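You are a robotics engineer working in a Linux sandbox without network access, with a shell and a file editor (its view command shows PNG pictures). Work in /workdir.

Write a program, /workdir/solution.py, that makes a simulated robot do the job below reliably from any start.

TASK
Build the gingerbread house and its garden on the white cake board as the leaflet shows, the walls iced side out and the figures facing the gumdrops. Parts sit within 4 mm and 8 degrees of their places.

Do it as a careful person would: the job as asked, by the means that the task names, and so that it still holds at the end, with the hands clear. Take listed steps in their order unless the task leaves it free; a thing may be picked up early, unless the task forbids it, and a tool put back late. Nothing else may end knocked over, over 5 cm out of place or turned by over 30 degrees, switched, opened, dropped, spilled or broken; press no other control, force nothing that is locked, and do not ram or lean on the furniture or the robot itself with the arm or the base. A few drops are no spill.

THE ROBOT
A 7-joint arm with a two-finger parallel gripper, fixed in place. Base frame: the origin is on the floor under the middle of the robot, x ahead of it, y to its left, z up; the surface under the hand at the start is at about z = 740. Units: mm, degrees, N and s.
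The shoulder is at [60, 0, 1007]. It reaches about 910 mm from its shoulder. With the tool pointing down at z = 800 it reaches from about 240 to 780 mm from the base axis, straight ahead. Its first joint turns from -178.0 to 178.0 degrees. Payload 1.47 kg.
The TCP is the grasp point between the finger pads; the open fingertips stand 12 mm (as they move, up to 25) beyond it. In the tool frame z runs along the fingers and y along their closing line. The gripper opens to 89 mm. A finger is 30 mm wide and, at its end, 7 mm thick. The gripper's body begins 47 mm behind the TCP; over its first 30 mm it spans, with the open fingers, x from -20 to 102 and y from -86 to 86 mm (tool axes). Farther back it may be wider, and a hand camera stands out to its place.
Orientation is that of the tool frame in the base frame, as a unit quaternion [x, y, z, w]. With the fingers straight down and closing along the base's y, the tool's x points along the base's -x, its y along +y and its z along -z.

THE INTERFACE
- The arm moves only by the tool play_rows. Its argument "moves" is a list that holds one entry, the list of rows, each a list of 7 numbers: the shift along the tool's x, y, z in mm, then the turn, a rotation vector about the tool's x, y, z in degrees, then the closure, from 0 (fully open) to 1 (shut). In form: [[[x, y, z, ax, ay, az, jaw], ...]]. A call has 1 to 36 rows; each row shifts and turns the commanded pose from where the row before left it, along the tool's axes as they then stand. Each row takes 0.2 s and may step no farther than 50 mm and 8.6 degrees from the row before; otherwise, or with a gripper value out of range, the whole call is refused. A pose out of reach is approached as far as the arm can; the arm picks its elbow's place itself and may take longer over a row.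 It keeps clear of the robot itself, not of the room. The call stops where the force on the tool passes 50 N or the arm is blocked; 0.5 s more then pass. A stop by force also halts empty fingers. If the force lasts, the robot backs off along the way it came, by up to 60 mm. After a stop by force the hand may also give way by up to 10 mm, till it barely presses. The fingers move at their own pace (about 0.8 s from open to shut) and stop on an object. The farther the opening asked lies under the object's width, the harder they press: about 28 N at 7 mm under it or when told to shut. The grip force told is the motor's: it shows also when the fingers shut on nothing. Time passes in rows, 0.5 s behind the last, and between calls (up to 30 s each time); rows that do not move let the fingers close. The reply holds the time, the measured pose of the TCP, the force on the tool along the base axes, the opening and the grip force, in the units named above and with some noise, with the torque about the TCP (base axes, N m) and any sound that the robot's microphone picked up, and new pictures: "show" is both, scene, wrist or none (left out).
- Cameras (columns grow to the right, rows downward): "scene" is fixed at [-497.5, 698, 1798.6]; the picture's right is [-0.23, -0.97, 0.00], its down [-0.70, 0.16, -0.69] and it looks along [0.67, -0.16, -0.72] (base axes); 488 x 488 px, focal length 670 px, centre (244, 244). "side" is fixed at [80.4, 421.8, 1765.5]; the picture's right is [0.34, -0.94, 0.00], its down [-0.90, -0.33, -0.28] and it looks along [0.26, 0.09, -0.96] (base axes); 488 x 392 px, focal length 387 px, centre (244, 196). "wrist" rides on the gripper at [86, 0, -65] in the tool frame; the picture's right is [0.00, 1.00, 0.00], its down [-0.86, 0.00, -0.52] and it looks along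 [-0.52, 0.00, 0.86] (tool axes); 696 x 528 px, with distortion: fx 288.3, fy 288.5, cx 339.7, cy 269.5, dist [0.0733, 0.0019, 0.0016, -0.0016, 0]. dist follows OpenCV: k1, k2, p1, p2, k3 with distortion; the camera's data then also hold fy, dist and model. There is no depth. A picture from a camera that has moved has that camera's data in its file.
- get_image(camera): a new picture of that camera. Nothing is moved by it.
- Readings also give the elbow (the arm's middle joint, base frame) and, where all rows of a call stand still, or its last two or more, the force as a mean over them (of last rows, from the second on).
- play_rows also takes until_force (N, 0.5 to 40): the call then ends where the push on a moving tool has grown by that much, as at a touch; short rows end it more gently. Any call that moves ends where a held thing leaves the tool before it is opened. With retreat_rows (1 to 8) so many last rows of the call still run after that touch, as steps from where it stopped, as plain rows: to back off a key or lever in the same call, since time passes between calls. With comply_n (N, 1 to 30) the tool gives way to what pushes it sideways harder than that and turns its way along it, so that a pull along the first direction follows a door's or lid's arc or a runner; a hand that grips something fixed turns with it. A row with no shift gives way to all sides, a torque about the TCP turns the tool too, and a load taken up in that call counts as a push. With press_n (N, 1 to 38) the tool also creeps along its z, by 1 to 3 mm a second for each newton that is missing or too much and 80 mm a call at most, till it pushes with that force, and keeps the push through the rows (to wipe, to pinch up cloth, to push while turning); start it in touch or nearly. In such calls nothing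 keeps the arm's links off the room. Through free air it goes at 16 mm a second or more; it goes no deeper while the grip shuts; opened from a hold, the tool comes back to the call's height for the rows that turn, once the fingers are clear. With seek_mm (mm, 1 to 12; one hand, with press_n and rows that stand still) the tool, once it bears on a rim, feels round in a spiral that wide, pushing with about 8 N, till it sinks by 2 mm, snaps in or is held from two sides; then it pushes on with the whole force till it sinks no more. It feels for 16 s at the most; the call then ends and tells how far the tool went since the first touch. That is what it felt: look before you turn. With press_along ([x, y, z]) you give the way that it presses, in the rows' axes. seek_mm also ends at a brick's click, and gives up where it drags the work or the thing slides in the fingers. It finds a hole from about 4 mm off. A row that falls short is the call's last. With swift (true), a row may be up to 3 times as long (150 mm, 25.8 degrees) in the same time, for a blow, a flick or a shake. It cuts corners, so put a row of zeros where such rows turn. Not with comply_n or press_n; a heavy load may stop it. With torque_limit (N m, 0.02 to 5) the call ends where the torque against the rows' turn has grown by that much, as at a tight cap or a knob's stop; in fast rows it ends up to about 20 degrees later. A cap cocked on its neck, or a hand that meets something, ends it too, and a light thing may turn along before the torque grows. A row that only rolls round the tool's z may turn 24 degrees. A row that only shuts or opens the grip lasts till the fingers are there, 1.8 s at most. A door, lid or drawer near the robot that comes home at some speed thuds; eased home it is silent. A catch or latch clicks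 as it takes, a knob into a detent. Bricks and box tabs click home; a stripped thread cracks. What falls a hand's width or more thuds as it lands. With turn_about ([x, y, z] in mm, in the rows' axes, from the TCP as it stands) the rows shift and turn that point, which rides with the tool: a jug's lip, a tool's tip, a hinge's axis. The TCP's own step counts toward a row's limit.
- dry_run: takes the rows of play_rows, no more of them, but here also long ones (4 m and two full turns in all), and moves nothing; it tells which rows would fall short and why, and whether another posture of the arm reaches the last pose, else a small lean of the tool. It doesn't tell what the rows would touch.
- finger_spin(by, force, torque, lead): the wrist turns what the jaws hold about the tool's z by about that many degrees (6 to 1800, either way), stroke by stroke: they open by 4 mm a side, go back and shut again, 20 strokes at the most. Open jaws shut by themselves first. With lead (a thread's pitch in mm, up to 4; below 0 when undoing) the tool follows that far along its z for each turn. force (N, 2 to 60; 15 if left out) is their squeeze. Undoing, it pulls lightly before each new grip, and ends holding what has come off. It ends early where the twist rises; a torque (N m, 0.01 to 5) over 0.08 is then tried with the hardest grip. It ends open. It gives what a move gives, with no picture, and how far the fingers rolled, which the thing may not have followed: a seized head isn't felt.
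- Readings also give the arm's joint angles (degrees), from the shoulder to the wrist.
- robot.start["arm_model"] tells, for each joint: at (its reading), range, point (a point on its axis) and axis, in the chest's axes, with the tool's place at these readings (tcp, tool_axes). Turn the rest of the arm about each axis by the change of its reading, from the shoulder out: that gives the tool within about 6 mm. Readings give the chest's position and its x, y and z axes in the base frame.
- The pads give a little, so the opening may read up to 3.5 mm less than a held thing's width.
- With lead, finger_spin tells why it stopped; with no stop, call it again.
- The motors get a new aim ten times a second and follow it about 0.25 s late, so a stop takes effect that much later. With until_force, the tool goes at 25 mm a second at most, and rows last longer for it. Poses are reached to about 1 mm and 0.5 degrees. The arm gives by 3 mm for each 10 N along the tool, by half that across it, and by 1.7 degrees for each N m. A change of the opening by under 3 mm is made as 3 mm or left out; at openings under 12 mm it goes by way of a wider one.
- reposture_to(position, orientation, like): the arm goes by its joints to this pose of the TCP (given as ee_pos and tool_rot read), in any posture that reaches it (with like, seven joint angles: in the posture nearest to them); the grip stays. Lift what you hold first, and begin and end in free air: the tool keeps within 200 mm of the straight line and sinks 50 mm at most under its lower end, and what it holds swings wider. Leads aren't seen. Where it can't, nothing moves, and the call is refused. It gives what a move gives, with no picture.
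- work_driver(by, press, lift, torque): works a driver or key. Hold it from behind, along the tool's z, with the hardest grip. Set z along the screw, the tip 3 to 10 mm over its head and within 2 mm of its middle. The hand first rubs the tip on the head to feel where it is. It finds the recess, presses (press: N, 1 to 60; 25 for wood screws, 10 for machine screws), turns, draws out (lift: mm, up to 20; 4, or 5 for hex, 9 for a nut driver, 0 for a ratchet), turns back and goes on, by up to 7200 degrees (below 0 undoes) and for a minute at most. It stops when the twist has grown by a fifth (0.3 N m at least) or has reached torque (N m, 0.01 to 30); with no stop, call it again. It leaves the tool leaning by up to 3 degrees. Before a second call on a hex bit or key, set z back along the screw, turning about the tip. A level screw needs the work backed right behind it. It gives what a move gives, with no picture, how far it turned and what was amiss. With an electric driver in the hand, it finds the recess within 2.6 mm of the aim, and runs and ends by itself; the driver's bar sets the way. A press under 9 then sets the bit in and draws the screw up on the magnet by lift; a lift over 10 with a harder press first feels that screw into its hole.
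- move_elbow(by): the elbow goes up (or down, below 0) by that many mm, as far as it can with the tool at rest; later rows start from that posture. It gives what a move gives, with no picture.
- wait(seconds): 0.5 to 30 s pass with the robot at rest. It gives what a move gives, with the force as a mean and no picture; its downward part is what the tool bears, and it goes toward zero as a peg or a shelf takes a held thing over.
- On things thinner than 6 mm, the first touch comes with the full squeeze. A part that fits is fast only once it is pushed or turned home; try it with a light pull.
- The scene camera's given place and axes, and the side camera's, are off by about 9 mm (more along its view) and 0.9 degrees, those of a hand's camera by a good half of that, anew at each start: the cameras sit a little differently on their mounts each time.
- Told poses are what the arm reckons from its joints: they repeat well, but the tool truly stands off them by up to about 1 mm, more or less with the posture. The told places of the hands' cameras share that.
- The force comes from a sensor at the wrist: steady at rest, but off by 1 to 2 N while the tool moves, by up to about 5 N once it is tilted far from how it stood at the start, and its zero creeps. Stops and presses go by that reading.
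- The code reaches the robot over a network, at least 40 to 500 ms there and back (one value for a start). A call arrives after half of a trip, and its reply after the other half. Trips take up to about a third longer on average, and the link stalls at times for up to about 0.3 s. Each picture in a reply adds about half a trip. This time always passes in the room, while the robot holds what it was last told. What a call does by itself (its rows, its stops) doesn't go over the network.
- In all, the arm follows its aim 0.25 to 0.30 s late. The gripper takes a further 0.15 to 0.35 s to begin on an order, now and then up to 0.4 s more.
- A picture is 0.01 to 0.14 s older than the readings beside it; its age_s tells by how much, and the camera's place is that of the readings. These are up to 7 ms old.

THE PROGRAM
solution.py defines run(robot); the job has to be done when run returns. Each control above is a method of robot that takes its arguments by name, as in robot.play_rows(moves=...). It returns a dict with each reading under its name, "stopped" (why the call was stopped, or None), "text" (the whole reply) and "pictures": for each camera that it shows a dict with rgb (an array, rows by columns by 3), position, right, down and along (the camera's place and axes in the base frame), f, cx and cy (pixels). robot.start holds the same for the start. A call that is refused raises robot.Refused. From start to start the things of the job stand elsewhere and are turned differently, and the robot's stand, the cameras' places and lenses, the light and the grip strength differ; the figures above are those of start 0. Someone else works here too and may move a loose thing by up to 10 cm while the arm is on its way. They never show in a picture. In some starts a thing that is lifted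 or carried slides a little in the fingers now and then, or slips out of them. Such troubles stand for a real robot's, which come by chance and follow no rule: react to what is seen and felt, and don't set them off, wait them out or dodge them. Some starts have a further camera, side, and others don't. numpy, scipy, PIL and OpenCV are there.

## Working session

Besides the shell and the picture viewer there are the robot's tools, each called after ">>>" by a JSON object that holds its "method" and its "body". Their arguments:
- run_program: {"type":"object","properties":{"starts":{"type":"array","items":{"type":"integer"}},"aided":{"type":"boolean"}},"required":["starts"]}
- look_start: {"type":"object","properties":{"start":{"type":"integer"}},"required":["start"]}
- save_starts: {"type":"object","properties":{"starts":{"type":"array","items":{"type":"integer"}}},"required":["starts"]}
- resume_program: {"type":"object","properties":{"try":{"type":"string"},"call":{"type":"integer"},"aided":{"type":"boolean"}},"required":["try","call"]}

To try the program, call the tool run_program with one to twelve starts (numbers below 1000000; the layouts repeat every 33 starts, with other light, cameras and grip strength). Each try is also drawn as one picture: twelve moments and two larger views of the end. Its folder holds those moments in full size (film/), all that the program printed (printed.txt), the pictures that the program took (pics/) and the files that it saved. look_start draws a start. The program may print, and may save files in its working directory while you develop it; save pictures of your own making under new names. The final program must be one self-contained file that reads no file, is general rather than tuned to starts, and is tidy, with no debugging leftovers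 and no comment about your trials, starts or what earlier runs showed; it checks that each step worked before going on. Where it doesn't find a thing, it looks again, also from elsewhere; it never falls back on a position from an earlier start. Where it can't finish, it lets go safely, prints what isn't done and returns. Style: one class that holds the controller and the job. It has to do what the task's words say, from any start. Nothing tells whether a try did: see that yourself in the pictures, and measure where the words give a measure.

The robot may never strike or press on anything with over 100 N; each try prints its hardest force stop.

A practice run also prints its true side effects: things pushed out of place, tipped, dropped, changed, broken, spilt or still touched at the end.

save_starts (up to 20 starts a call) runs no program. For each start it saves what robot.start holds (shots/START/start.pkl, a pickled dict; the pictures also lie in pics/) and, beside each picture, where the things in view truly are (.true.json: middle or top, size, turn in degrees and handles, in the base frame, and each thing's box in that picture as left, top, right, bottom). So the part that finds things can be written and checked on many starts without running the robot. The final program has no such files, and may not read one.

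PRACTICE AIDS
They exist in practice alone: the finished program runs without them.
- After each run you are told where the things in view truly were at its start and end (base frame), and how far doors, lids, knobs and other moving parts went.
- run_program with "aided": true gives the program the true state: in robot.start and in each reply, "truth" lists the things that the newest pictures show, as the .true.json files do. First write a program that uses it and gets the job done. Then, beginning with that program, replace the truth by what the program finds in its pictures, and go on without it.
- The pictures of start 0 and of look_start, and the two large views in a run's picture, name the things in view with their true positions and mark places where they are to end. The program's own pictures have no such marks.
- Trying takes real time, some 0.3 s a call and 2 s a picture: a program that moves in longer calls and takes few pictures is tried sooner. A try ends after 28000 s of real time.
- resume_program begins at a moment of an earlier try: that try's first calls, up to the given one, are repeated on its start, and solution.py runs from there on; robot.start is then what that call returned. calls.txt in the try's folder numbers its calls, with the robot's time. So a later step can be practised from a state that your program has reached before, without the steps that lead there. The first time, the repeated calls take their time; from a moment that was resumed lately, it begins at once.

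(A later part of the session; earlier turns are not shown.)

```bash
cd /workdir && sed -n 1,330p src/c_job.py
```

```text
    def relocate(self, stand):
        """Looks for the board, the rack or the tray around its last place."""
        views = []
        for attempt in range(4):
            views.append(self.look(stand.pose[:3, 3], 330, earlier=views))
            if attempt:
                riders = [(part, inv(stand.pose) @ part.pose) for part in self.known() if part.on is stand]
                around = level(stand.pose)
                for part, _ in riders:
                    part.pose = None
                T, score = self.search(stand, views, around, 140, np.arange(-36, 37, 2), 4, (9, 9, 1.5, 0, 0, 5))
                for part, seat in riders:
                    self.put(part, stand.pose @ seat)
                self.log("relocate", stand.name, (inv(stand.pose) @ T)[:3, 3], score)  #D
                if score > 0.35:
                    self.put(stand, T)
                    self.put(stand, self.fit(stand, views, (3, 3, 1.5, 0, 0, 2))[0])
                    return views
        raise RuntimeError(f"the {stand.name} was not found again")

    def refresh(self, stand, views, limit=9.0):
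        """Corrects the pose of a plate by up to `limit` from close views. False if it is not where it was."""
        T, score = self.fit(stand, views, (1.5, 1.5, 0.8, 0.05, 0.05, 0.4), level(stand.pose), reach=8)
        self.log("  refresh", stand.name, (inv(stand.pose) @ T)[:3, 3], spin(inv(stand.pose) @ T), score)  #D
        there = score > 0.5 and norm((T - stand.pose)[:3, 3]) < limit
        if there:
            self.put(stand, level(T))
        return there

    def refit(self, thing, views, slack, start):
        """Fits a part that should be near this pose; a biscuit may also lean in its slot."""
        fits = [self.fit(thing, views, slack, start, 4 if thing.kind == "gumdrop" else 10)]
        if thing.kind == "biscuit" and fits[0][1] < 0.7:
            fits += [self.fit(thing, views, slack, start @ pose(rx=lean), 10) for lean in (-6, 6)]
        return max(fits, key=lambda result: result[1])

    @staticmethod
    def beside(plate, point):
        """How far the point lies outside the plate's rim."""
        return max(abs(carry(inv(plate.pose), point)[:2]) - plate.shape.corners[2, :2])

    # ------------------------------------------------------------ finding the loose parts

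    def ground(self, origin, direction, height):
        """Where a ray comes down to this height above the plates, or above the table beside them."""
        point = origin + direction * (self.table + 16 + height - origin[2]) / direction[2]
        if any(self.beside(plate, point) < 0 for plate in (self.board, self.rack, self.tray)):
            return point
        return origin + direction * (self.table + height - origin[2]) / direction[2]

    def spot(self, thing, views):
        """Places that look like this gumdrop, or like this slab's knob; the likeliest first."""
        paint, height, size = ("red", 15, 430) if thing.kind == "slab" else (thing.paint, 10, 340)
        places = []
        for view in views:
            mask = sum(stencil(view, other.shape.solids, other.pose) for other in self.known(thing) if other.kind != "base")
            for pixel, area, roundness in blobs(view, paint, cv2.dilate(mask, np.ones((5, 5)))):
                sight = rays(view, pixel)[0]
                if sight[2] < -0.3:
                    point = self.ground(view.pose[:3, 3], sight, height)
                    depth, lean = (point - view.pose[:3, 3]) @ view.pose[:3, 2], sight @ view.pose[:3, 2]
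                    odd = abs(np.log(area * (depth / view.lens[0, 0]) ** 2 * lean / size))
                    if odd < 1.3:
                        places.append((point, roundness * np.exp(-odd ** 2) * sight[2] ** 2))
        ranked = []
        while places:
            best = max(places, key=lambda place: place[1])[0]
            ranked.append((sum(weight for point, weight in places if norm(point - best) < 28), best))
            places = [place for place in places if norm(place[0] - best) >= 28]
        self.log("  spots", thing.name, [(round(w, 2), carry(inv(self.board.pose), p).round()) for w, p in sorted(ranked, key=lambda place: -place[0])[:4]])  #D
        return [point for _, point in sorted(ranked, key=lambda place: -place[0])]

    def fit_slab(self, thing, views, knob):
        T, score = self.search(thing, views, pose(*(knob - 15 * UP)), 20, range(0, 180, 4), 2, (6, 6, 8, 12, 12, 6))

        def icing(T):
            return sum(np.sum(likeness(read(view, pixels[None])[0], "white")[framed(view, pixels) & framed(view, pixels[::-1])])
                       for view in views for pixels in [project(view, carry(T, SCALLOPS))])

        self.log("  slab", thing.name, T[:3, 3], bearing(T[:3, 0]), angle(T[:3, 2], UP), score, icing(T) - icing(T @ pose(rz=180)))  #D
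        return max(T, T @ pose(rz=180), key=icing), score

    def fit_gumdrop(self, thing, views, near):
        lines = []
        for view in views:
            sights = [rays(view, pixel)[0] for pixel, area, _ in blobs(view, thing.paint) if 150 < area < 9000]
            sights = [(angle(sight, near - view.pose[:3, 3]), sight) for sight in sights]
            lines += [(view.pose[:3, 3], sight) for off, sight in sorted(sights, key=lambda s: s[0])[:1] if off < 14]
        centre = meeting_point(lines, near)
        leans = [(0, 0), (180, 0), *itertools.product([90], range(0, 360, 45)), *itertools.product([45, 135], range(0, 360, 90))]
        fits = [self.fit(thing, views, HANDLING["gumdrop"].slack, pose(*centre, rz=side) @ pose(ry=lean), 8) for lean, side in leans]
        T, score = max(fits, key=lambda result: result[1])
        self.log("  gumdrop", thing.name, carry(inv(self.board.pose), T[:3, 3]), "axis", self.board.pose[:3, :3].T @ T[:3, 2], score, "next", max([s for U, s in fits if angle(U[:3, 2], T[:3, 2]) > 25] + [0]))  #D
        return self.fit(thing, views, HANDLING["gumdrop"].slack, T, 3)

    def identify(self, thing, point):
        """Takes close looks at a place; if the slab or gumdrop is there, notes its pose and gives the views."""
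        views, distance = [], 170 if thing.kind == "slab" else 120
        across = downward(bearing(point - self.shoulder) + np.clip(self.twist(self.aim), -75, 75))[:3, 1]
        across *= np.sign(across @ (self.aim[:3, 3] - point))
        for toward in (UP + 0.7 * across, UP - 0.7 * across, UP):
            views.append(self.look(point, distance, toward, earlier=views, thing=thing))
            if len(views) > 1:
                T, score = (self.fit_slab if thing.kind == "slab" else self.fit_gumdrop)(thing, views, point)
                if score > 0.55:
                    thing.on = None
                    self.put(thing, T)
                    return views
        return None

    def map_loose_parts(self):
        """Notes roughly where the slabs and the gumdrops lie, so that the hand keeps off them."""
        views = [self.look(carry(self.tray.pose, (x, y, 0)), 300) for x, y in ((-130, 60), (-90, -110), (110, -90), (110, 90))]
        self.refresh(self.tray, views)
        loose = [part for part in self.parts if part.kind in ("slab", "gumdrop") and not part.done]
        for part in loose:
            self.put(part, None)
        for part in loose:
            if part.kind == "slab":
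                fits = (self.fit_slab(part, views, point) for point in self.spot(part, views)[:4])
                self.put(part, next((T for T, score in fits if score > 0.5), None))
            else:
                self.put(part, next((pose(*point) for point in self.spot(part, views)), None))

    def find(self, thing):
        """Looks for a part that is not where it was thought to be."""
        self.log("FIND", thing.name)  #D
        if thing.kind not in ("slab", "gumdrop"):
            if thing.on is None:
                seats = [(self.board, thing.goal)] + self.free_seats(thing)
                thing.on, seat = min(seats, key=lambda pair: norm((pair[0].pose @ pair[1] - thing.pose)[:2, 3]))
                self.put(thing, thing.on.pose @ seat)
            self.relocate(thing.on)
            return
        last = self.tray.pose[:3, 3] if thing.pose is None else self.ground(thing.pose[:3, 3], -UP, 0)
        self.put(thing, None)
        tried = []
        for place in [last] + [carry(self.tray.pose, (x, y, 0)) for x, y in (
                (-140, 60), (-140, -110), (60, -150), (160, -60), (160, 100), (0, 150), (-300, -130), (-300, 150), (-460, 0))]:
            for point in self.spot(thing, [self.look(place, 260)])[:2]:
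                if all(norm(point - other) > 20 for other in tried):
                    tried.append(point)
                    if self.identify(thing, point):
                        return
        raise RuntimeError("it was not found")

    # ------------------------------------------------------------ planning a move

    def grasps(self, thing):
        """(cost, tool pose in the thing's frame) of the ways to take hold of it."""
        tip = fingertip(HANDLING[thing.kind].width)
        if thing.kind == "gumdrop":
            axis = thing.pose[:3, 2]
            sides = [bearing(plate.pose[:3, 0]) + side for plate, step in ((self.board, 15), (self.tray, 90))
                     for side in range(0, 360, step)]
            sides += [bearing(axis), bearing(-axis)] if abs(axis[2]) < 0.98 else []
            for side, (pitch, shift), depth in itertools.product(sides, GUMDROP_HOLDS, (3.5, 6)):
                grasp = inv(thing.pose) @ at(thing.pose[:3, 3], downward(side, pitch)) @ pose(shift, 0, depth - tip)
                yield abs(pitch) / 20 + abs(shift) / 8 + (6 - depth) / 4 + 8 * abs(grasp[2, 1]), grasp
            return
        top = thing.shape.corners[:, 2].max()
        pinch, sides, pitches = {"biscuit": (top * 0.88 - 6, (0, 180), range(-50, 51, 5)),
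                                 "post": (47, range(0, 360, 15), range(-30, 41, 10)),
                                 "ridge": (12, (0, 180), (0,)),
                                 "slab": (23.5, range(0, 360, 30), (0, -15, 15, -25, 25))}[thing.kind]
        for side, pitch in itertools.product(sides, pitches):
            grasp = pose(z=pinch) @ downward(side, pitch) @ pose(z=15 - tip)
            if thing.kind == "slab":
                grasp = grasp @ pose(x=-pitch / 4)
                corners = carry(grasp, [(-15, 0, tip), (15, 0, tip)])
                grasp = pose(z=8.5 - corners[:, 2].min()) @ grasp
            yield abs(pitch) / (6 if thing.kind == "slab" else 12), grasp

    @staticmethod
    def turnings(grasp):
        """The ways to set down a gumdrop that is held so: cost, the hand's pitch, and the height of its middle.

        The first way puts it into its dimple. The others put it on the tray, where it falls on its base if it is
        nearly upright, and on its side otherwise."""
        across, lean = abs(grasp[2, 1]), np.degrees(np.arctan2(grasp[2, 0], -grasp[2, 2]))
        pitches = np.array([lean, lean, -30, -20, -10, 0, 20, 35, 45, 60])
        down = np.outer(np.cos(np.radians(pitches)), grasp[:3, 2]) - np.outer(np.sin(np.radians(pitches)), grasp[:3, 0])
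        tilts = np.degrees(np.arccos(np.clip(-down[:, 2], -1, 1)))
        resting = np.append(6.5, (down[1:] @ GUMDROP.corners.T).max(1))
        heights = np.maximum(resting, 1.4 + (down @ carry(grasp, [(x, 0, 25) for x in (-16, 16)]).T).max(1))
        costs = np.where(tilts < 27, 15 + tilts / 5, np.where(abs(tilts - 92) < 32, 30 + abs(tilts - 90) / 10, 45))
        costs[0] = 0
        if across > 0.3:
            costs = np.append(np.inf, np.full(9, 36 if across > 0.95 else 44))
        drops = heights - resting
        allowed = (abs(pitches - 15) < 48) & (drops < [2.5] + [6] * 9)
        return np.where(allowed, costs + drops / 2 + abs(pitches) / 30, np.inf), pitches, heights

    def free_seats(self, thing):
        """(stand, seat) of the empty slots and holes off the board that would take the thing."""
        return [(getattr(self, stand), seat) for _, form, stand, seat, _ in STEPS
                if form is thing.shape and stand and not any(
                    norm(other.pose[:3, 3] - carry(getattr(self, stand).pose, seat[:3, 3])) < 10
                    for other in self.known(self.held) if other.shape is form)]

    def targets(self, thing, grasp):
        """(cost, target) of the poses in which a thing that is held so may be let go.

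        Those off the board are stops on the way, where the hand takes a new hold."""
        if thing.kind != "gumdrop":
            turns = {"post": range(0, 360, 15), "ridge": (0, 180)}.get(thing.kind, (0,))
            places = [(30 * (thing.misses > 1), self.board, thing.goal)]
            places += [(8 + norm((stand.pose @ seat)[:2, 3] - self.shoulder[:2]) / 100, stand, seat)
                       for stand, seat in self.free_seats(thing)]
            return [(cost, Record(pose=stand.pose @ seat @ pose(rz=turn), stand=stand))
                    for cost, stand, seat in places for turn in turns]
        spots = carry(self.tray.pose, [(x, y, 0) for x in (-60, -10, 40) for y in (-15, 25, 65)])
        others = [self.middle(other) for other in self.known(thing) if other.kind != "base"]
        spots = sorted(spots, key=lambda p: self.strain(at(p, downward(bearing(p), 0, 30))) * 8
                       + norm(p - self.tray.pose[:3, 3]) / 4 - min(80, norm(others - p, axis=1).min()))
        dimple = [carry(self.board.pose, (*thing.goal[:2, 3], 0))]
        targets = []
        for way, (cost, pitch, height) in enumerate(zip(*self.turnings(grasp))):
            places = [] if cost == np.inf else spots[:2] if way else dimple
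            for (rank, spot), side in itertools.product(enumerate(places), range(0, 360, 15)):
                T = at(spot + height * UP, downward(bearing(self.board.pose[:3, 0]) + side, pitch) @ inv(grasp))
                awkward = 4 * abs(T[:3, 2] @ unit(spot - self.shoulder)) if cost >= 30 else 0
                targets.append((cost + rank / 2 + awkward, Record(pose=T, stand=self.tray if way else self.board)))
        return targets

    @staticmethod
    def backed_off(thing, T, distance=55):
        """The tool pose T, this far back along the way that the fingers come in."""
        return pose(z=distance) @ T if thing.kind == "gumdrop" else T @ pose(z=-distance)

    def opening(self, thing, grasp):
        if thing.kind == "gumdrop":
            return np.ptp(thing.shape.corners @ grasp[:3, 1]) + 8
        return HANDLING[thing.kind].opening

    def effort(self, thing, T, gap):
        """The cost of having the open hand at T, on its way there and back."""
        cost = self.strain(T)
        for distance, needed in ((0, 1.0), (14, 1.0), (32, 2.0), (55, 7.0)):
            if cost < np.inf:
                room = self.clearance(self.backed_off(thing, T, distance), gap, (thing,))
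                cost += np.inf if room < needed else 3 / room
        if cost < np.inf:
            cost += self.strain(self.backed_off(thing, T)) / 2 + self.strain(pose(z=14) @ T) / 2
        return cost

    def choose_target(self, thing, grasp):
        gap = self.opening(thing, grasp)
        return cheapest([(cost + norm(spin(inv(self.aim) @ target.pose @ grasp)) / 300 * (thing is self.held), target)
                         for cost, target in self.targets(thing, grasp)],
                        lambda target: self.effort(thing, target.pose @ grasp, gap), 1.5)

    def choose_grasp(self, thing):
        """The best way to take the thing, counting the work of putting it down; None if the hand can't get at it."""
        def surcharge(grasp):
            cost = self.effort(thing, thing.pose @ grasp, self.opening(thing, grasp))
            if cost == np.inf or thing.kind == "gumdrop":
                return cost
            key = tuple(np.round(inv(grasp)[:3, 2 if thing.kind == "post" else 0:], 1).ravel())
            if key not in placing:
                placing[key] = self.choose_target(thing, grasp)[0]
            return cost + placing[key]

        placing = {}
        options = [(cost + norm(spin(inv(self.aim) @ thing.pose @ grasp)) / 150
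                    + (self.turnings(grasp)[0].min() if thing.kind == "gumdrop" else 0), grasp)
                   for cost, grasp in self.grasps(thing)]
        cost, grasp = cheapest(options, surcharge, 1.5)
        if grasp is not None: self.log("  grasp", thing.name, cost, "side", wrap(side_of(thing.pose @ grasp) - bearing(self.board.pose[:3, 0])), "tilt", angle((thing.pose @ grasp)[:3, 2], -UP), "span", self.posture(thing.pose @ grasp).span, "room", self.clearance(thing.pose @ grasp, self.opening(thing, grasp), (thing,)), inv(grasp)[:3, 3], self.turnings(grasp)[0].min() if thing.kind == "gumdrop" else "")  #D
        return grasp

    def make_room(self, thing):
        """Where a gumdrop is stuck beside the tray, draws the tray a little away from it by one of its blocks."""
        if thing.kind != "gumdrop" or self.tray_pulls == 2 or not 0 < self.beside(self.tray, thing.pose[:3, 3]) < 45:
            raise RuntimeError("the hand can't get at it")
        holds = [self.tray.pose @ pose(x, -71, 2.5) @ downward(side) @ pose(z=-fingertip(10))
                 for x in (0, -80) for side in (90, 270)]
        _, T = cheapest([(0, T) for T in holds], lambda T: self.effort(self.tray, T, 26))
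        if T is None:
            raise RuntimeError("the hand can't get at it")
        x, y = carry(inv(self.tray.pose), thing.pose[:3, 3])[:2] / self.tray.shape.corners[2, :2]
        pull = pose(*(-20 * (self.tray.pose[:3, 0] * np.sign(x) if abs(x) > abs(y) else self.tray.pose[:3, 1] * np.sign(y))))
        self.log("  PULL", pull[:3, 3])  #D
        self.gap = 26
        self.travel(self.backed_off(self.tray, T))
        self.tray_pulls += 1
        if self.move(T, step=4, until_force=2.5):
            self.set_gap(6.5)
            self.move(pull @ T, step=2.5, until_force=15)
            self.log("  pulled", (self.tool - T)[:3, 3], self.reply["grip_force"], self.reply["wrist_force"])  #D
            self.put(self.tray, pose(*(self.tool - T)[:2, 3]) @ self.tray.pose)
            self.set_gap(26)
        self.move(self.backed_off(self.tray, self.aim), step=15)
        self.map_loose_parts()

    # ------------------------------------------------------------ picking

    def settle(self, T, point, tolerance, axes=np.eye(4)):
        """Goes to the tool pose T, with a point of the tool frame within the tolerances along the axes.

        The motors go by coarse steps, so the hand rocks a little about the point until they happen to suit."""
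        for k in range(8):
            self.move(T @ about(point, pose(rx=0.5 * np.sin(2.4 * k), ry=0.5 * np.cos(2.4 * k) * bool(k))))
            error = (carry(self.tool, point) - carry(T, point)) @ axes[:3, :3]
            if norm(error / tolerance) < 1 + k / 8:
                break
        return error

    def measure(self, thing):
        """Looks at the thing from the side and from where the hand will go in. Gives the grasp, or None."""
        if thing.kind == "gumdrop":
            self.gap = HANDLING["gumdrop"].opening
            views = self.identify(thing, thing.pose[:3, 3])
            if views is None:
                return self.find(thing)
            for plate in (self.board, self.tray):
                if self.beside(plate, thing.pose[:3, 3]) < 50 and not self.refresh(plate, views):
                    self.relocate(plate)
        grasp = self.choose_grasp(thing)
        if grasp is None:
            return self.make_room(thing)
        self.gap = self.opening(thing, grasp)
        if thing.kind != "gumdrop":
            above, middle = self.backed_off(thing, thing.pose @ grasp), self.middle(thing)
            across = above[:3, 1] * np.sign(above[:3, 1] @ (self.shoulder - middle))
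            views = [self.look(middle, 115 + 0.6 * thing.shape.radius, UP + across, above, thing=thing)]
            if thing.on is not None and not self.refresh(thing.on, views):
                self.relocate(thing.on)
                return None
```

```bash
cd /workdir && sed -n 330,650p src/c_job.py; cat src/z_debug.py; cat build.py; cat lg.sh
```

```text
                return None
        views.append(self.view_from(self.backed_off(thing, thing.pose @ grasp)))
        handling = HANDLING[thing.kind]
        T, score = self.refit(thing, views, handling.slack, thing.pose)
        last = self.match(thing, T, views[-1], 2)
        self.log("  measure", thing.name, T[:3, 3], (inv(thing.pose) @ T)[:3, 3], spin(inv(thing.pose) @ T), score, last and (last.hits / last.count, last.count))  #D
        if score < handling.sure or (last and last.hits < 0.6 * handling.sure * last.count - 3):
            return self.find(thing)
        if thing.kind == "gumdrop":
            grasp = inv(T) @ pose(*(T - thing.pose)[:3, 3]) @ thing.pose @ grasp
        self.put(thing, T)
        return grasp

    def grip(self, thing):
        """Closes softly on the thing. The grip force scatters, so a weak hold is let go and tried again."""
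        handling, opening = HANDLING[thing.kind], self.gap
        squeeze = handling.squeeze
        for attempt in range(8):
            self.set_gap(squeeze)
            force = self.reply["grip_force"]
            self.log("  grip", squeeze, self.reply["finger_gap"], force)  #D
            if force >= handling.firm * (1 if attempt < 5 else 0.7):
                return True
            if force < 0.4 and attempt >= 2:
                break
            self.set_gap(min(opening, handling.width + 12))
            squeeze = max(6.02, squeeze - 0.5, handling.squeeze - 1)
        self.set_gap(opening)
        return False

    def pick(self, thing):
        """Takes hold of the thing, if it is found where it should be."""
        if thing.pose is None or (thing.on is None and thing.kind not in ("slab", "gumdrop")):
            self.find(thing)
        grasp = self.measure(thing)
        if grasp is None:
            return
        T = thing.pose @ grasp
        self.move(self.backed_off(thing, T, 42), rest=0)
        self.move(T, step=3.5, until_force=2.5)
        self.log("  down", (inv(T) @ self.tool)[:3, 3], self.reply["stopped"], self.reply["wrist_force"])  #D
        short = norm((T - self.tool)[:3, 3])
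        if self.reply["stopped"] and short < 3.5:
            T = self.backed_off(thing, T, short + 0.5)
        if short < 3.5:
            self.settle(T, (0, 0, 0), (1.2, 0.8, 0.6 if thing.kind == "ridge" else 1.2), T)
        if short >= 3.5 or not self.grip(thing):
            self.move(self.backed_off(thing, T), step=15)
            return
        if thing.kind == "gumdrop" and abs(grasp[2, 1]) < 0.3:
            grasp = swing(UP - grasp[2, 1] * grasp[:3, 1], UP) @ grasp
            off = inv(self.tool) @ T
        else:
            off = inv(self.tool) @ thing.pose @ grasp
        self.held, self.hold = thing, pose(off[0, 3], 0, off[2, 3], ry=spin(off)[1]) @ inv(grasp)

    def lift(self):
        self.held.on = None
        self.move(pose(z=14) @ self.aim, step=4, rest=0)
        self.log("  lifted", self.reply["grip_force"], self.reply["wrist_force"])  #D

    # ------------------------------------------------------------ placing

    def check_hold(self, view):
        """Compares the held thing with a picture, and notes how it has slid in the fingers."""
        thing = self.held
        pads = view.tool @ pose(z=12)
        still, expected = self.fit(thing, [view], (0.3, 0.3, 0.3, 0.25, 0.3, 0.25), reach=3, axes=pads)
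        slid, score = self.fit(thing, [view], (3, 0.3, 3, 0.3, 3, 0.3), reach=14, axes=pads)
        D = inv(pads) @ slid @ inv(thing.pose) @ pads; E = inv(pads) @ still @ inv(thing.pose) @ pads  #D
        self.log("  hold", expected, E[:3, 3], spin(E), "loose", score, D[:3, 3], spin(D), self.reply["grip_force"])  #D
        steady = score < max(expected + 0.15, 0.4)
        if not steady: self.log("SLID")  #D
        if not steady or thing.kind == "post":
            self.put(thing, still if steady else slid)
            self.hold = inv(view.tool) @ thing.pose
        return steady

    def bring(self, T, **options):
        """Moves the held thing to the pose T."""
        return self.move(T @ inv(self.hold), **options)

    def easiest(self, *poses):
        """The number of the pose of the held thing that suits the arm best and leaves the hand most room."""
        tools = [T @ inv(self.hold) for T in poses]
        return int(np.argmin([self.strain(T) - self.clearance(T, self.gap) / 10 for T in tools]))

    def press_home(self, target):
        """Lowers the held thing, which is in its slot or hole, to the bottom."""
        for force in (1.2, 1.8):
            if self.bring(target @ pose(z=-0.8), step=1.0, until_force=force, rest=0):
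                break
            if (inv(target) @ self.held.pose)[2, 3] < 2:
                break
        self.log("  seated", (inv(target) @ self.held.pose)[:3, 3], self.reply["stopped"] and "STOP", self.reply["wrist_force"])  #D

    def feel_in(self, T, point, depth, play, tries):
        """Lowers a point of the held thing by `depth` under the rim, which it meets at the pose T.

        The point has this much play along T's x and y. Where it meets the rim, the likeliest spot left is tried."""
        shifts = np.mgrid[-3:3.1:0.2, -3:3.1:0.2].reshape(2, -1).T
        odds = 1 / (1 + np.sum((shifts / (0.5 + self.held.misses)) ** 2, axis=1)) ** 2
        fits = np.exp(-np.sum(((shifts[:, None] - shifts) / play) ** 4, axis=2))
        axes, rim_height = level(T), carry(T, point)[2]
        self.bring(pose(z=3) @ T, step=2.5, until_force=1.5, rest=0)
        for attempt in range(tries):
            shift = shifts[np.argmax(fits @ odds - 1e-4 * norm(shifts, axis=1))]
            above = pose(*(axes[:3, :2] @ shift + 2.5 * UP)) @ T
            error = self.settle(above @ inv(self.hold), carry(self.hold, point), (*np.multiply(play, 0.4), 2), axes)
            free = self.move(pose(z=-2.5 - depth) @ self.aim, step=0.7, until_force=0.9, rest=0)
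            sunk = rim_height - carry(self.held.pose, point)[2]
            self.log("  peck", shift, shift + error[:2], sunk, "free" if free else "STOP", self.reply["wrist_force"])  #D
            if free or sunk > 2.3:
                return pose(*(axes[:3, :2] @ (shift + error[:2])))
            odds *= 1 - 0.93 * np.exp(-np.sum(((shifts - shift - error[:2]) / play) ** 4, axis=1))
            self.move(pose(z=3) @ self.aim, step=3, rest=0)
        raise RuntimeError("it does not go in")

    def insert(self, target):
        """Sets the held post or biscuit into its hole or slot.

        A gable or a figure goes in by one corner, which then slides to the end of the slot."""
        thing = self.held
        if thing.kind == "post" or thing.shape is WALL:
            play = (0.55, 0.55) if thing.kind == "post" else (1.1, 0.8)
            self.press_home(self.feel_in(target @ pose(z=10), (0, 0, 0), 4.5, play, 9 if thing.kind == "post" else 4) @ target)
            return
        half = thing.shape.corners[0, 0]
        tilt, depth = (4, 5.5) if thing.shape is GABLE else (10, 3.5)

        def cornered(end, along, height, tilt):
            return target @ pose(end * along, 0, height) @ about((end * half, 0, 0), pose(ry=end * tilt))

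        end = (1, -1)[self.easiest(*(cornered(end, 0, 5, tilt) for end in (1, -1)))]
        target = self.feel_in(cornered(end, -3, 10, tilt), (end * half, 0, 0), depth, (9, 0.8), 3) @ target
        way = [cornered(end, 2, 10 - depth, tilt), cornered(end, 2, 8.5 - depth, tilt / 2), cornered(end, 1.5, 3.5, 0)]
        steps = [T @ inv(self.hold) for T in way]
        free = self.play(self.path(steps, 1.5, 1.2), until_force=2.5)
        self.log("  slid in", free, (inv(target) @ thing.pose)[:3, 3], self.reply["wrist_force"])  #D
        self.press_home(target)

    def lay(self, target, up, tolerance):
        """Lowers the held thing along `up` until it rests, or the fingers do."""
        above = pose(*(5 * up)) @ target
        self.bring(above, step=3, until_force=1.5, rest=0)
        self.settle(above @ inv(self.hold), self.hold[:3, 3], (tolerance, tolerance, 2), target)
        self.move(pose(*(-(5.5 if self.held.kind == 'gumdrop' else 7) * up)) @ self.aim, step=0.8, until_force=0.9, rest=0)
        self.log("  laid", (inv(target) @ self.held.pose)[:3, 3], self.reply["stopped"] and "STOP", self.reply["wrist_force"])  #D

    def hover(self, stand, seat, offset):
        """Holds the thing off its seat, and checks both the hold and the stand in a picture. Gives the seat's pose."""
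        for _ in range(3):
            view = self.view_from(stand.pose @ seat @ offset @ inv(self.hold))
            steady = self.check_hold(view)
            if not self.refresh(stand, [view], 1.5):
                self.relocate(stand)
            elif steady:
                break
        return stand.pose @ seat

    def deliver(self, thing):
        """Carries the held thing to its place, or to a stop on the way, and sets it down. Gives its pose and stand."""
        _, target = self.choose_target(thing, inv(self.hold))
        if target is None:
            raise RuntimeError("the hand can't get to its place")
        stand = target.stand
        seat = inv(stand.pose) @ target.pose @ pose(y=2 * (thing.kind == "slab"))
        up = (stand.pose @ seat)[:3, 2] if thing.kind == "slab" else UP
        self.log("  place", thing.name, stand.name, "side", wrap(side_of(target.pose @ inv(self.hold)) - bearing(self.board.pose[:3, 0])), "tilt", angle((target.pose @ inv(self.hold))[:3, 2], -UP), "room", self.clearance(target.pose @ inv(self.hold), 25), "lean", angle(target.pose[:3, 2], UP), target.pose[2, 3])  #D
        if thing.shape is WALL and stand is self.board:
            # A wall passes down between the gables askew, where it has more room.
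            entries = [pose(-3.3 * end, 3, 14) @ about((45 * end, 0, 0), pose(rz=-22 * end)) for end in (1, -1)]
            entry = entries[self.easiest(*(target.pose @ entry for entry in entries))]
            T = self.hover(stand, seat, pose(z=104) @ entry)
            if not self.bring(T @ entry, step=3.5, until_force=1.5):
                raise RuntimeError("it caught on the way down")
            self.play(self.path([T @ pose(z=14) @ inv(self.hold)], 4, 4))
        else:
            T = self.hover(stand, seat, pose(*(22 * up @ target.pose[:3, :3])))
        if thing.kind in ("biscuit", "post"):
            self.insert(T)
        else:
            self.lay(T, up, 0.6 if stand is self.board or thing.kind == "ridge" else 3)
        return T, stand

    def place(self, thing):
        """Puts the held thing down and checks it. A biscuit that leans in its own slot is only set straight."""
        if thing.on is self.board and thing.kind == "biscuit":
            T, stand = self.board.pose @ thing.goal, self.board
            self.press_home(T)
        else:
            self.lift()
            T, stand = self.deliver(thing)
        self.held, thing.misses = None, 0
        self.put(thing, T)
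        self.set_gap(self.opening(thing, inv(self.hold)))
        self.move(self.backed_off(thing, self.aim), step=12, rest=2, show="wrist" if stand is self.board else "none")
        thing.on = stand if stand is self.board or thing.kind != "gumdrop" else None
        if stand is self.board:
            self.put(thing, self.board.pose @ thing.goal)
            self.examine(thing, [self.latest()])

    # ------------------------------------------------------------ checking

    def verdict(self, thing, views):
        """Notes whether the views show the thing well within the allowance, and where it is."""
        goal, handling = self.board.pose @ thing.goal, HANDLING[thing.kind]
        T, score = self.refit(thing, views, np.sign(handling.slack) * (4, 4, 4, 6, 6, 6), goal)
        off = inv(goal) @ T
        shift, turn = norm(carry(off, thing.shape.middle) - thing.shape.middle), norm(spin(off))
        self.log("  CHECK", thing.name, off[:3, 3], spin(off), score)  #D
        thing.done = score > handling.sure and shift < 3 and turn < 6.5
        self.put(thing, T if score > handling.sure else goal)

    def examine(self, thing, views):
        """Judges a part on the board by these views and a close one, and by another if it seems to be amiss."""
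        middle = self.middle(thing)
        outward = middle - carry(self.board.pose, PEAK[:3, 3]) + unit(self.shoulder - middle)
        across = self.aim[:3, 1] * np.sign(self.aim[:3, 1] @ outward)
        for toward in (UP + across, UP + unit(outward * (1, 1, 0))):
            views = views + [self.look(middle, 115 + 0.6 * thing.shape.radius, toward, earlier=views, thing=thing)]
            self.refresh(self.board, views)
            self.verdict(thing, views)
            if thing.done:
                break

    def inspect(self):
        """Looks the board over from two sides, to see that the parts on it still sit in their places."""
        self.log("== inspect")  #D
        centre, (right, back) = carry(self.board.pose, (0, 10, 20)), self.board.pose[:3, :2].T
        views = []
        for side in (-1, 1):
            views.append(self.look(centre, 240, UP + 0.7 * side * right - 0.4 * back, earlier=views))
        if not self.refresh(self.board, views):
            self.relocate(self.board)
        for part in self.parts:
            if part.done and sum(m.count for view in views if (m := self.match(part, part.pose, view, 2))) > 30:
                self.verdict(part, views)
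                if not part.done:
                    self.examine(part, [])

    # ------------------------------------------------------------ the job

    def attempt(self, action, *arguments):
        """Does something that may fail. After a failure the hand draws up out of any tight spot."""
        try:
            action(*arguments)
            return True
        except (RuntimeError, self.robot.Refused) as error:
            self.trouble = str(error)
            self.log("ERROR", error, [l for l in traceback.format_exc().split("\n") if ", in " in l][-3:])  #D
        with contextlib.suppress(RuntimeError, self.robot.Refused):
            if self.held is not None or self.clearance(self.aim, self.gap) < 20:
                self.move(self.within_reach(pose(z=40) @ self.aim), step=10)
        return False

    def survey(self):
        self.floor, self.gap = self.table + 275, 30
        for stand in (self.board, self.rack, self.tray, self.leaflet, *self.parts):
            self.put(stand, None)
        views = self.find_stands([self.find_board()])
        self.floor = self.table + 60
        self.calibrate(views)
        self.map_loose_parts()

    def assemble(self, thing):
        """Brings a part to its place. That may take several holds, and each may need another try."""
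        for attempt in range(8 if thing.kind == "gumdrop" else 6):
            self.log("==", thing.name, attempt)  #D
            if self.held is None:
                self.attempt(self.pick, thing)
            if self.held is not None and not self.attempt(self.place, thing):
                thing.misses += 1
            if thing.done:
                break

    def complete(self, stage):
        """Does the parts of a stage in their order, and again those that the inspection finds amiss."""
        for _ in range(3):
            for part in stage:
                if not part.done:
                    self.assemble(part)
                if not part.done and (part.kind != "gumdrop" or self.held is not None):
                    return False
            self.attempt(self.inspect)
            if all(part.done for part in stage):
                return True
        return False

    def set_aside(self):
        """Sets the held thing down gently in the middle of the tray."""
        T = at((0, 0, 0), downward(bearing(self.tray.pose[:3, 3])))
        depth = -carry(T @ self.hold, self.held.shape.corners)[:, 2].min()
        self.travel(at(carry(self.tray.pose, (0, 20, depth + 70)), T))
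        self.move(pose(z=-72) @ self.aim, step=3, until_force=1.5)
        self.held = None
        self.set_gap(self.gap + 20)

    def build(self):
        if any(self.attempt(self.survey) for _ in range(3)):
            all(self.complete(stage) for stage in (self.parts[:4], self.parts[4:6], self.parts[6:]))
        if self.held is not None:
            self.attempt(self.set_aside)
        self.attempt(self.route, self.overhead())
        left = [part.name for part in self.parts if not part.done]
        print(f"Not done: {', '.join(left)}. Last trouble: {self.trouble}." if left else "The house and its garden are built.")


def run(robot):
    try:  #D
        b = Builder(robot); return b.build()  #D
    finally:  #D
        b.dump()  #D
    Builder(robot).build()


import pickle, time, os, traceback  #D
np.set_printoptions(suppress=True, precision=2, linewidth=220, legacy="1.25")  #D
def _log(self, *a):  #D
    print(f"[{self.calls} {self.reply['time']:.0f}s]", *[round(float(x), 2) if isinstance(x, (float, np.floating)) else x for x in a], file=open('log.txt', 'a'))  #D
    if a[0] == "==" and self.held is None: self.kept.append(dict(time=self.reply["time"], what=a[1:], aim=self.aim.tolist(), gap=self.gap, lens=self.lens_error.tolist(), gains=self.gains["wrist"].tolist(), table=self.table, pulls=self.tray_pulls, shoulder=self.shoulder.tolist(), things=[(None if t.pose is None else t.pose.tolist(), t.on and t.on.name, t.done) for t in self.things]))  #D
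def _extra(self):  #D
    return [l for l in self.reply['text'].split('\n') if l.split(':')[0] not in ('time','ee_pos','tool_rot','wrist_force','moment','finger_gap','grip_force','joint angles','elbow','chest position','chest axes','mean force',"joints allow a turn about the tool's z of")]  #D
def _draw(self, thing, T, found, x, score):  #D
    self.fits.append(dict(call=self.calls, name=thing.name, T=T, x=x, score=score, views=[dict(number=m.view.number, camera=m.view.camera, pose=m.view.pose, lens=m.view.lens, dist=m.view.dist, tool=m.view.tool, gap=m.view.gap, count=m.count, pixels=m.pixels.astype('f4'), model=project(m.view, carry(T, outline(thing.shape.edges, T, m.view)[:, 0])).astype('f4')) for m in found]))  #D
def _dump(self):  #D
    pickle.dump(dict(fits=self.fits, gains=self.gains, lens_error=self.lens_error, kept=self.kept, trail=self.trail, things={t.name: t.pose for t in self.things}), open('dump.pkl', 'wb'))  #D
    print("cpu", round(time.process_time() - _t0), "calls", self.calls, "shots", self.shots)  #D
def _watch(self):  #D
    self.trail.append((self.calls, self.reply["time"], self.tool, self.reply["joint angles"], self.reply["wrist_force"], self.reply["grip_force"], self.reply["finger_gap"], self.held and self.held.name, self.hold, self.reply.get("truth")))  #D
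    truth = self.reply.get("truth")  #D
    if truth and self.held is not None and self.held.kind != "gumdrop" and self.reply.get("pictures"):  #D
        things = truth["things"] if isinstance(truth, dict) else truth  #D
        mid = self.middle(self.held); t = min(things, key=lambda t: norm(t["centre"] - mid))  #D
        self.log("    truth", t["name"], (t["centre"] - mid) @ self.tool[:3, :3])  #D
Builder.watch, Builder.trail = _watch, []  #D
Builder.log, Builder.extra, Builder.draw, Builder.dump, Builder.calls, Builder.shots, Builder.fits, Builder.kept = _log, _extra, _draw, _dump, 0, 0, [], []  #D
_t0 = time.process_time()  #D
Builder.counts = {}  #D
import sys,re
job=sys.argv[1]; final=len(sys.argv)>2
s=''.join(open(f'src/{n}.py').read() for n in ('a_core','b_ctl',job)+(() if final else ('z_debug',)))
if final: s=''.join(l for l in s.splitlines(True) if not l.rstrip().endswith('#D'))
open('solution.py','w').write(s); compile(s,'s','exec'); print(len(s.splitlines()),'lines')
#!/bin/bash
# lg.sh run from to
grep -v -E "spots|  down|  grip|lifted|refresh|white|guesses" runs/$1*/log.txt | sed -E 's/  +/ /g; s/\[ /[/g; s/File "solution.py", //g' | cut -c1-${4:-150} | sed -n "${2:-1},${3:-999}p"
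```

```bash
cd /workdir && ls runs | tail -5; ls runs/021* ; cat runs/021*19*/log.txt | grep -n "left roof" | head; cat t26.py; cat show.py; cat rep.py
```

```text
020_start8
020_start9
021_start19
021_start4
tmp
runs/021_start19:
calls.txt
dump.pkl
film
film.png
log.txt
pics
printed.txt
solution.py

runs/021_start4:
calls.txt
dump.pkl
film
film.png
log.txt
pics
printed.txt
solution.py
11:[15 53s]   spots left roof slab [(1.27, array([242.,  74.,  15.])), (0.88, array([415., -71.,  15.]))]
12:[15 53s]   slab left roof slab [ 509.76 -107.09  754.4 ] 93.59 0.13 0.87 -506.66
109:[109 321s] == left roof slab 0
110:[109 321s]   grasp left roof slab 1.56 side -26.66 tilt 0.13 span 387.82 room 8.68 [-0.   -0.   33.42] 
111:[111 325s]   measure left roof slab [ 509.12 -106.8   751.77] [-0.33 -0.62 -2.63] [-1.89  0.09  0.2 ] 0.4 (0.7058454028252396, 85)
116:[121 343s] == left roof slab 1
117:[121 343s]   grasp left roof slab 1.62 side -26.45 tilt 1.99 span 396.12 room 5.13 [-0.   -0.   33.42] 
118:[123 346s]   measure left roof slab [ 509.37 -106.17  751.43] [-0.61  0.31 -0.34] [-0.26 -0.21 -0.18] 0.53 (0.6999909731476441, 80)
123:[133 363s] == left roof slab 2
124:[133 363s]   grasp left roof slab 1.68 side -26.63 tilt 2.23 span 397.14 room 4.65 [-0.   -0.   33.42] 
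"""inside tone of matched edges per kind"""
exec(open('rep.py').read())
Builder.log=lambda s,*a: None
for run in sys.argv[1:]:
    b,d,view=replay(run); acc={}
    for f in d['fits']:
        t=[t for t in b.things if t.name==f['name']][0]
        if t.kind in('base','leaflet','post','ridge') or f['score']<0.35: continue
        for m in f['views']:
            v=view(m['number']); e=outline(t.shape.edges,f['T'],v); px,n=trace(v,e,f['T'])
            if len(m['pixels'])<8: continue
            near=norm(px[:,None]-m['pixels'],axis=2).min(1)<1.5
            if near.sum()<8: continue
            tone=likeness(read(v,(px-2.2*n)[near][None])[0],t.paint)/norm(PAINTS[t.paint])
            acc.setdefault(t.name if t.kind!='biscuit' else 'biscuit',[]).append(np.percentile(tone,[10,50]))
    for k,a in acc.items(): a=np.array(a); print(run,k,len(a),'p10: min/med',a[:,0].min().round(2),np.median(a[:,0]).round(2),'p50: min/med/max',a[:,1].min().round(2),np.median(a[:,1]).round(2),a[:,1].max().round(2))
"""show.py run name-filter [max] : draws the fits"""
import sys,pickle,glob,cv2,numpy as np
run=glob.glob(f'runs/{sys.argv[1]}*')[0]; d=pickle.load(open(run+'/dump.pkl','rb'))
flt=sys.argv[2].split(','); lo,hi=(map(int,sys.argv[3].split('-')) if len(sys.argv)>3 else (0,1e9)); S=int(sys.argv[4]) if len(sys.argv)>4 else 400
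tiles=[]
for f in d['fits']:
    if not any(k in f['name'] for k in flt) or not lo<=f['call']<=hi: continue
    for v in f['views']:
        im=cv2.imread(sorted(glob.glob(f"{run}/pics/*_{v['camera']}.png"))[v['number']])
        if im is None: print('no',v['number']); continue
        m=v['model']; m=m[(m[:,0]>0)&(m[:,1]>0)&(m[:,0]<im.shape[1])&(m[:,1]<im.shape[0])]
        c=(m.min(0)+m.max(0))/2; h=max((m.max(0)-m.min(0)).max()/2*1.15,30); k=S/2/h
        M=np.array([[k,0,S/2-k*c[0]],[0,k,S/2-k*c[1]]]); t=cv2.warpAffine(im,M,(S,S),flags=cv2.INTER_CUBIC); t=(255*(t/255.)**.75).astype('u1')
        for pts,col in ((m,(255,255,0)),(v['pixels'],(255,0,255))):
            for p in (pts-c)*k+S/2: cv2.circle(t,(int(p[0]*8),int(p[1]*8)),6,col,-1,cv2.LINE_AA,3)
        cv2.putText(t,f"{f['name']} c{f['call']} v{v['number']} {f['score']:.2f}",(3,14),0,.5,(0,255,255)); tiles.append(t)
print(len(tiles)); n=1600//S; tiles=tiles[:n*n]; tiles+=[tiles[0]*0]*(-len(tiles)%n)
cv2.imwrite('v/a.png',np.vstack([np.hstack(tiles[i:i+n]) for i in range(0,len(tiles),n)]))
"""offline replay helpers"""
import sys,json,glob
exec(''.join(open(f'src/{n}.py').read() for n in ('a_core','b_ctl','c_job','z_debug') if glob.glob(f'src/{n}.py')))
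import dev
def replay(run):
    run=glob.glob(f'runs/{run}*')[0]; d=pickle.load(open(run+'/dump.pkl','rb'))
    st=pickle.load(open('shots/0/start.pkl','rb')); b=Builder(Record(start=st)); b.lens_error=d['lens_error']; b.gains=d['gains']
    P=sorted(glob.glob(run+'/pics/*_wrist.png')); meta={v['number']:v for f in d['fits'] for v in f['views'] if v['camera']=='wrist'}
    def view(k):
        p=json.load(open(P[k].replace('.png','.json'))); p['rgb']=cv2.imread(P[k])[...,::-1]
        v=b.view('wrist',p); v.number=k
        if k in meta: v.pose,v.tool,v.gap=meta[k]['pose'],meta[k]['tool'],meta[k]['gap']
        else: v.tool=v.told@inv(pose(86,0,-65,ry=-31.3)@pose(rz=90)); v.gap=88
        return v
    for t in b.things: b.put(t,d['things'].get(t.name))
    if b.board.pose is not None: b.table=b.floor=b.board.pose[2,3]-16
    return b,d,view
```

```bash
cd /workdir && ls runs | tr '\n' ' '; echo; grep -c -E "SLID|LOST" runs/*/log.txt 2>/dev/null | grep -v ":0"; cat t25.py; grep -h -E -B1 "SLID|LOST" runs/01[5-9]*/log.txt runs/02*/log.txt | cut -c1-200 | head -40
```

```text
003_start6 004_start6 005_start6 006_start6 007_start6 008_start6 009_start6 010_start1 010_start6 011_start6 012_start6 013_start6 014_start0 014_start13 015_start1 015_start2 016_start0 017_start0 018_start1 018_start2 019_start2 020_start1 020_start2 020_start8 020_start9 021_start19 021_start4 tmp 
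runs/015_start1/log.txt:2
runs/020_start2/log.txt:1
runs/020_start8/log.txt:1
runs/020_start9/log.txt:1
runs/021_start4/log.txt:1
"""prints changes of true poses of things that are not held"""
import pickle,sys,numpy as np
for run in sys.argv[1:]:
    d=pickle.load(open(f'runs/{run}/dump.pkl','rb'))['trail']; seen=[]
    for k,(c,t,T,j,f,g,gap,held,hold,truth) in enumerate(d):
        if not truth: continue
        for th in (truth['things'] if isinstance(truth,dict) else truth):
            p=np.array(th['centre'])
            if not any(n==th['name'] and np.linalg.norm(p-q)<2.5 for n,q in seen):
                if c>16 and np.linalg.norm(p-T[:3,3])>(115 if held else 0) and not (d[k-1][7] and not held): print(run,c,round(t),held,th['name'],p,th['yaw'],th['tilt'],'tool',T[:3,3].round())
                seen.append((th['name'],p))
[28 93s]   hold 0.71 [-0.    0.29 -0.01] [-0.27 -0.01  0.31] loose 0.86 [-1.96  0.14  0.87] [-0.53  0.1   0.38] 4.0
[28 93s] SLID
--
[46 136s]   hold 0.74 [ 0.02 -0.38  0.  ] [-0.14  0.01 -0.05] loose 0.87 [-1.68 -0.48 -1.43] [-0.38 -0.18 -0.07] 3.3
[46 136s] SLID
--
[230 695s]   hold 0.49 [ 0.05 -0.05  0.01] [ 0.01 -0.01 -0.  ] loose 0.8 [ 1.54 -0.12 -1.08] [ 0.02 -1.21 -0.01] 5.2
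[230 695s] SLID
--
[139 384s]   hold 0.52 [0.06 0.31 0.05] [-0.04  0.08  0.04] loose 0.75 [1.33 0.26 0.24] [-0.04  2.47  0.28] 6.1
[139 384s] SLID
--
[59 180s]   hold 0.65 [-0.1   0.54  0.02] [ 0.16 -0.03  0.18] loose 0.85 [-1.79  0.5  -0.22] [0.39 0.16 0.22] 3.0
[59 180s] SLID
--
[348 838s]   hold 0.41 [ 0.02 -0.01  0.02] [ 0. -0. -0.] loose 0.78 [1.82 0.01 0.12] [0.   0.86 0.  ] 5.3
[348 838s] SLID
```

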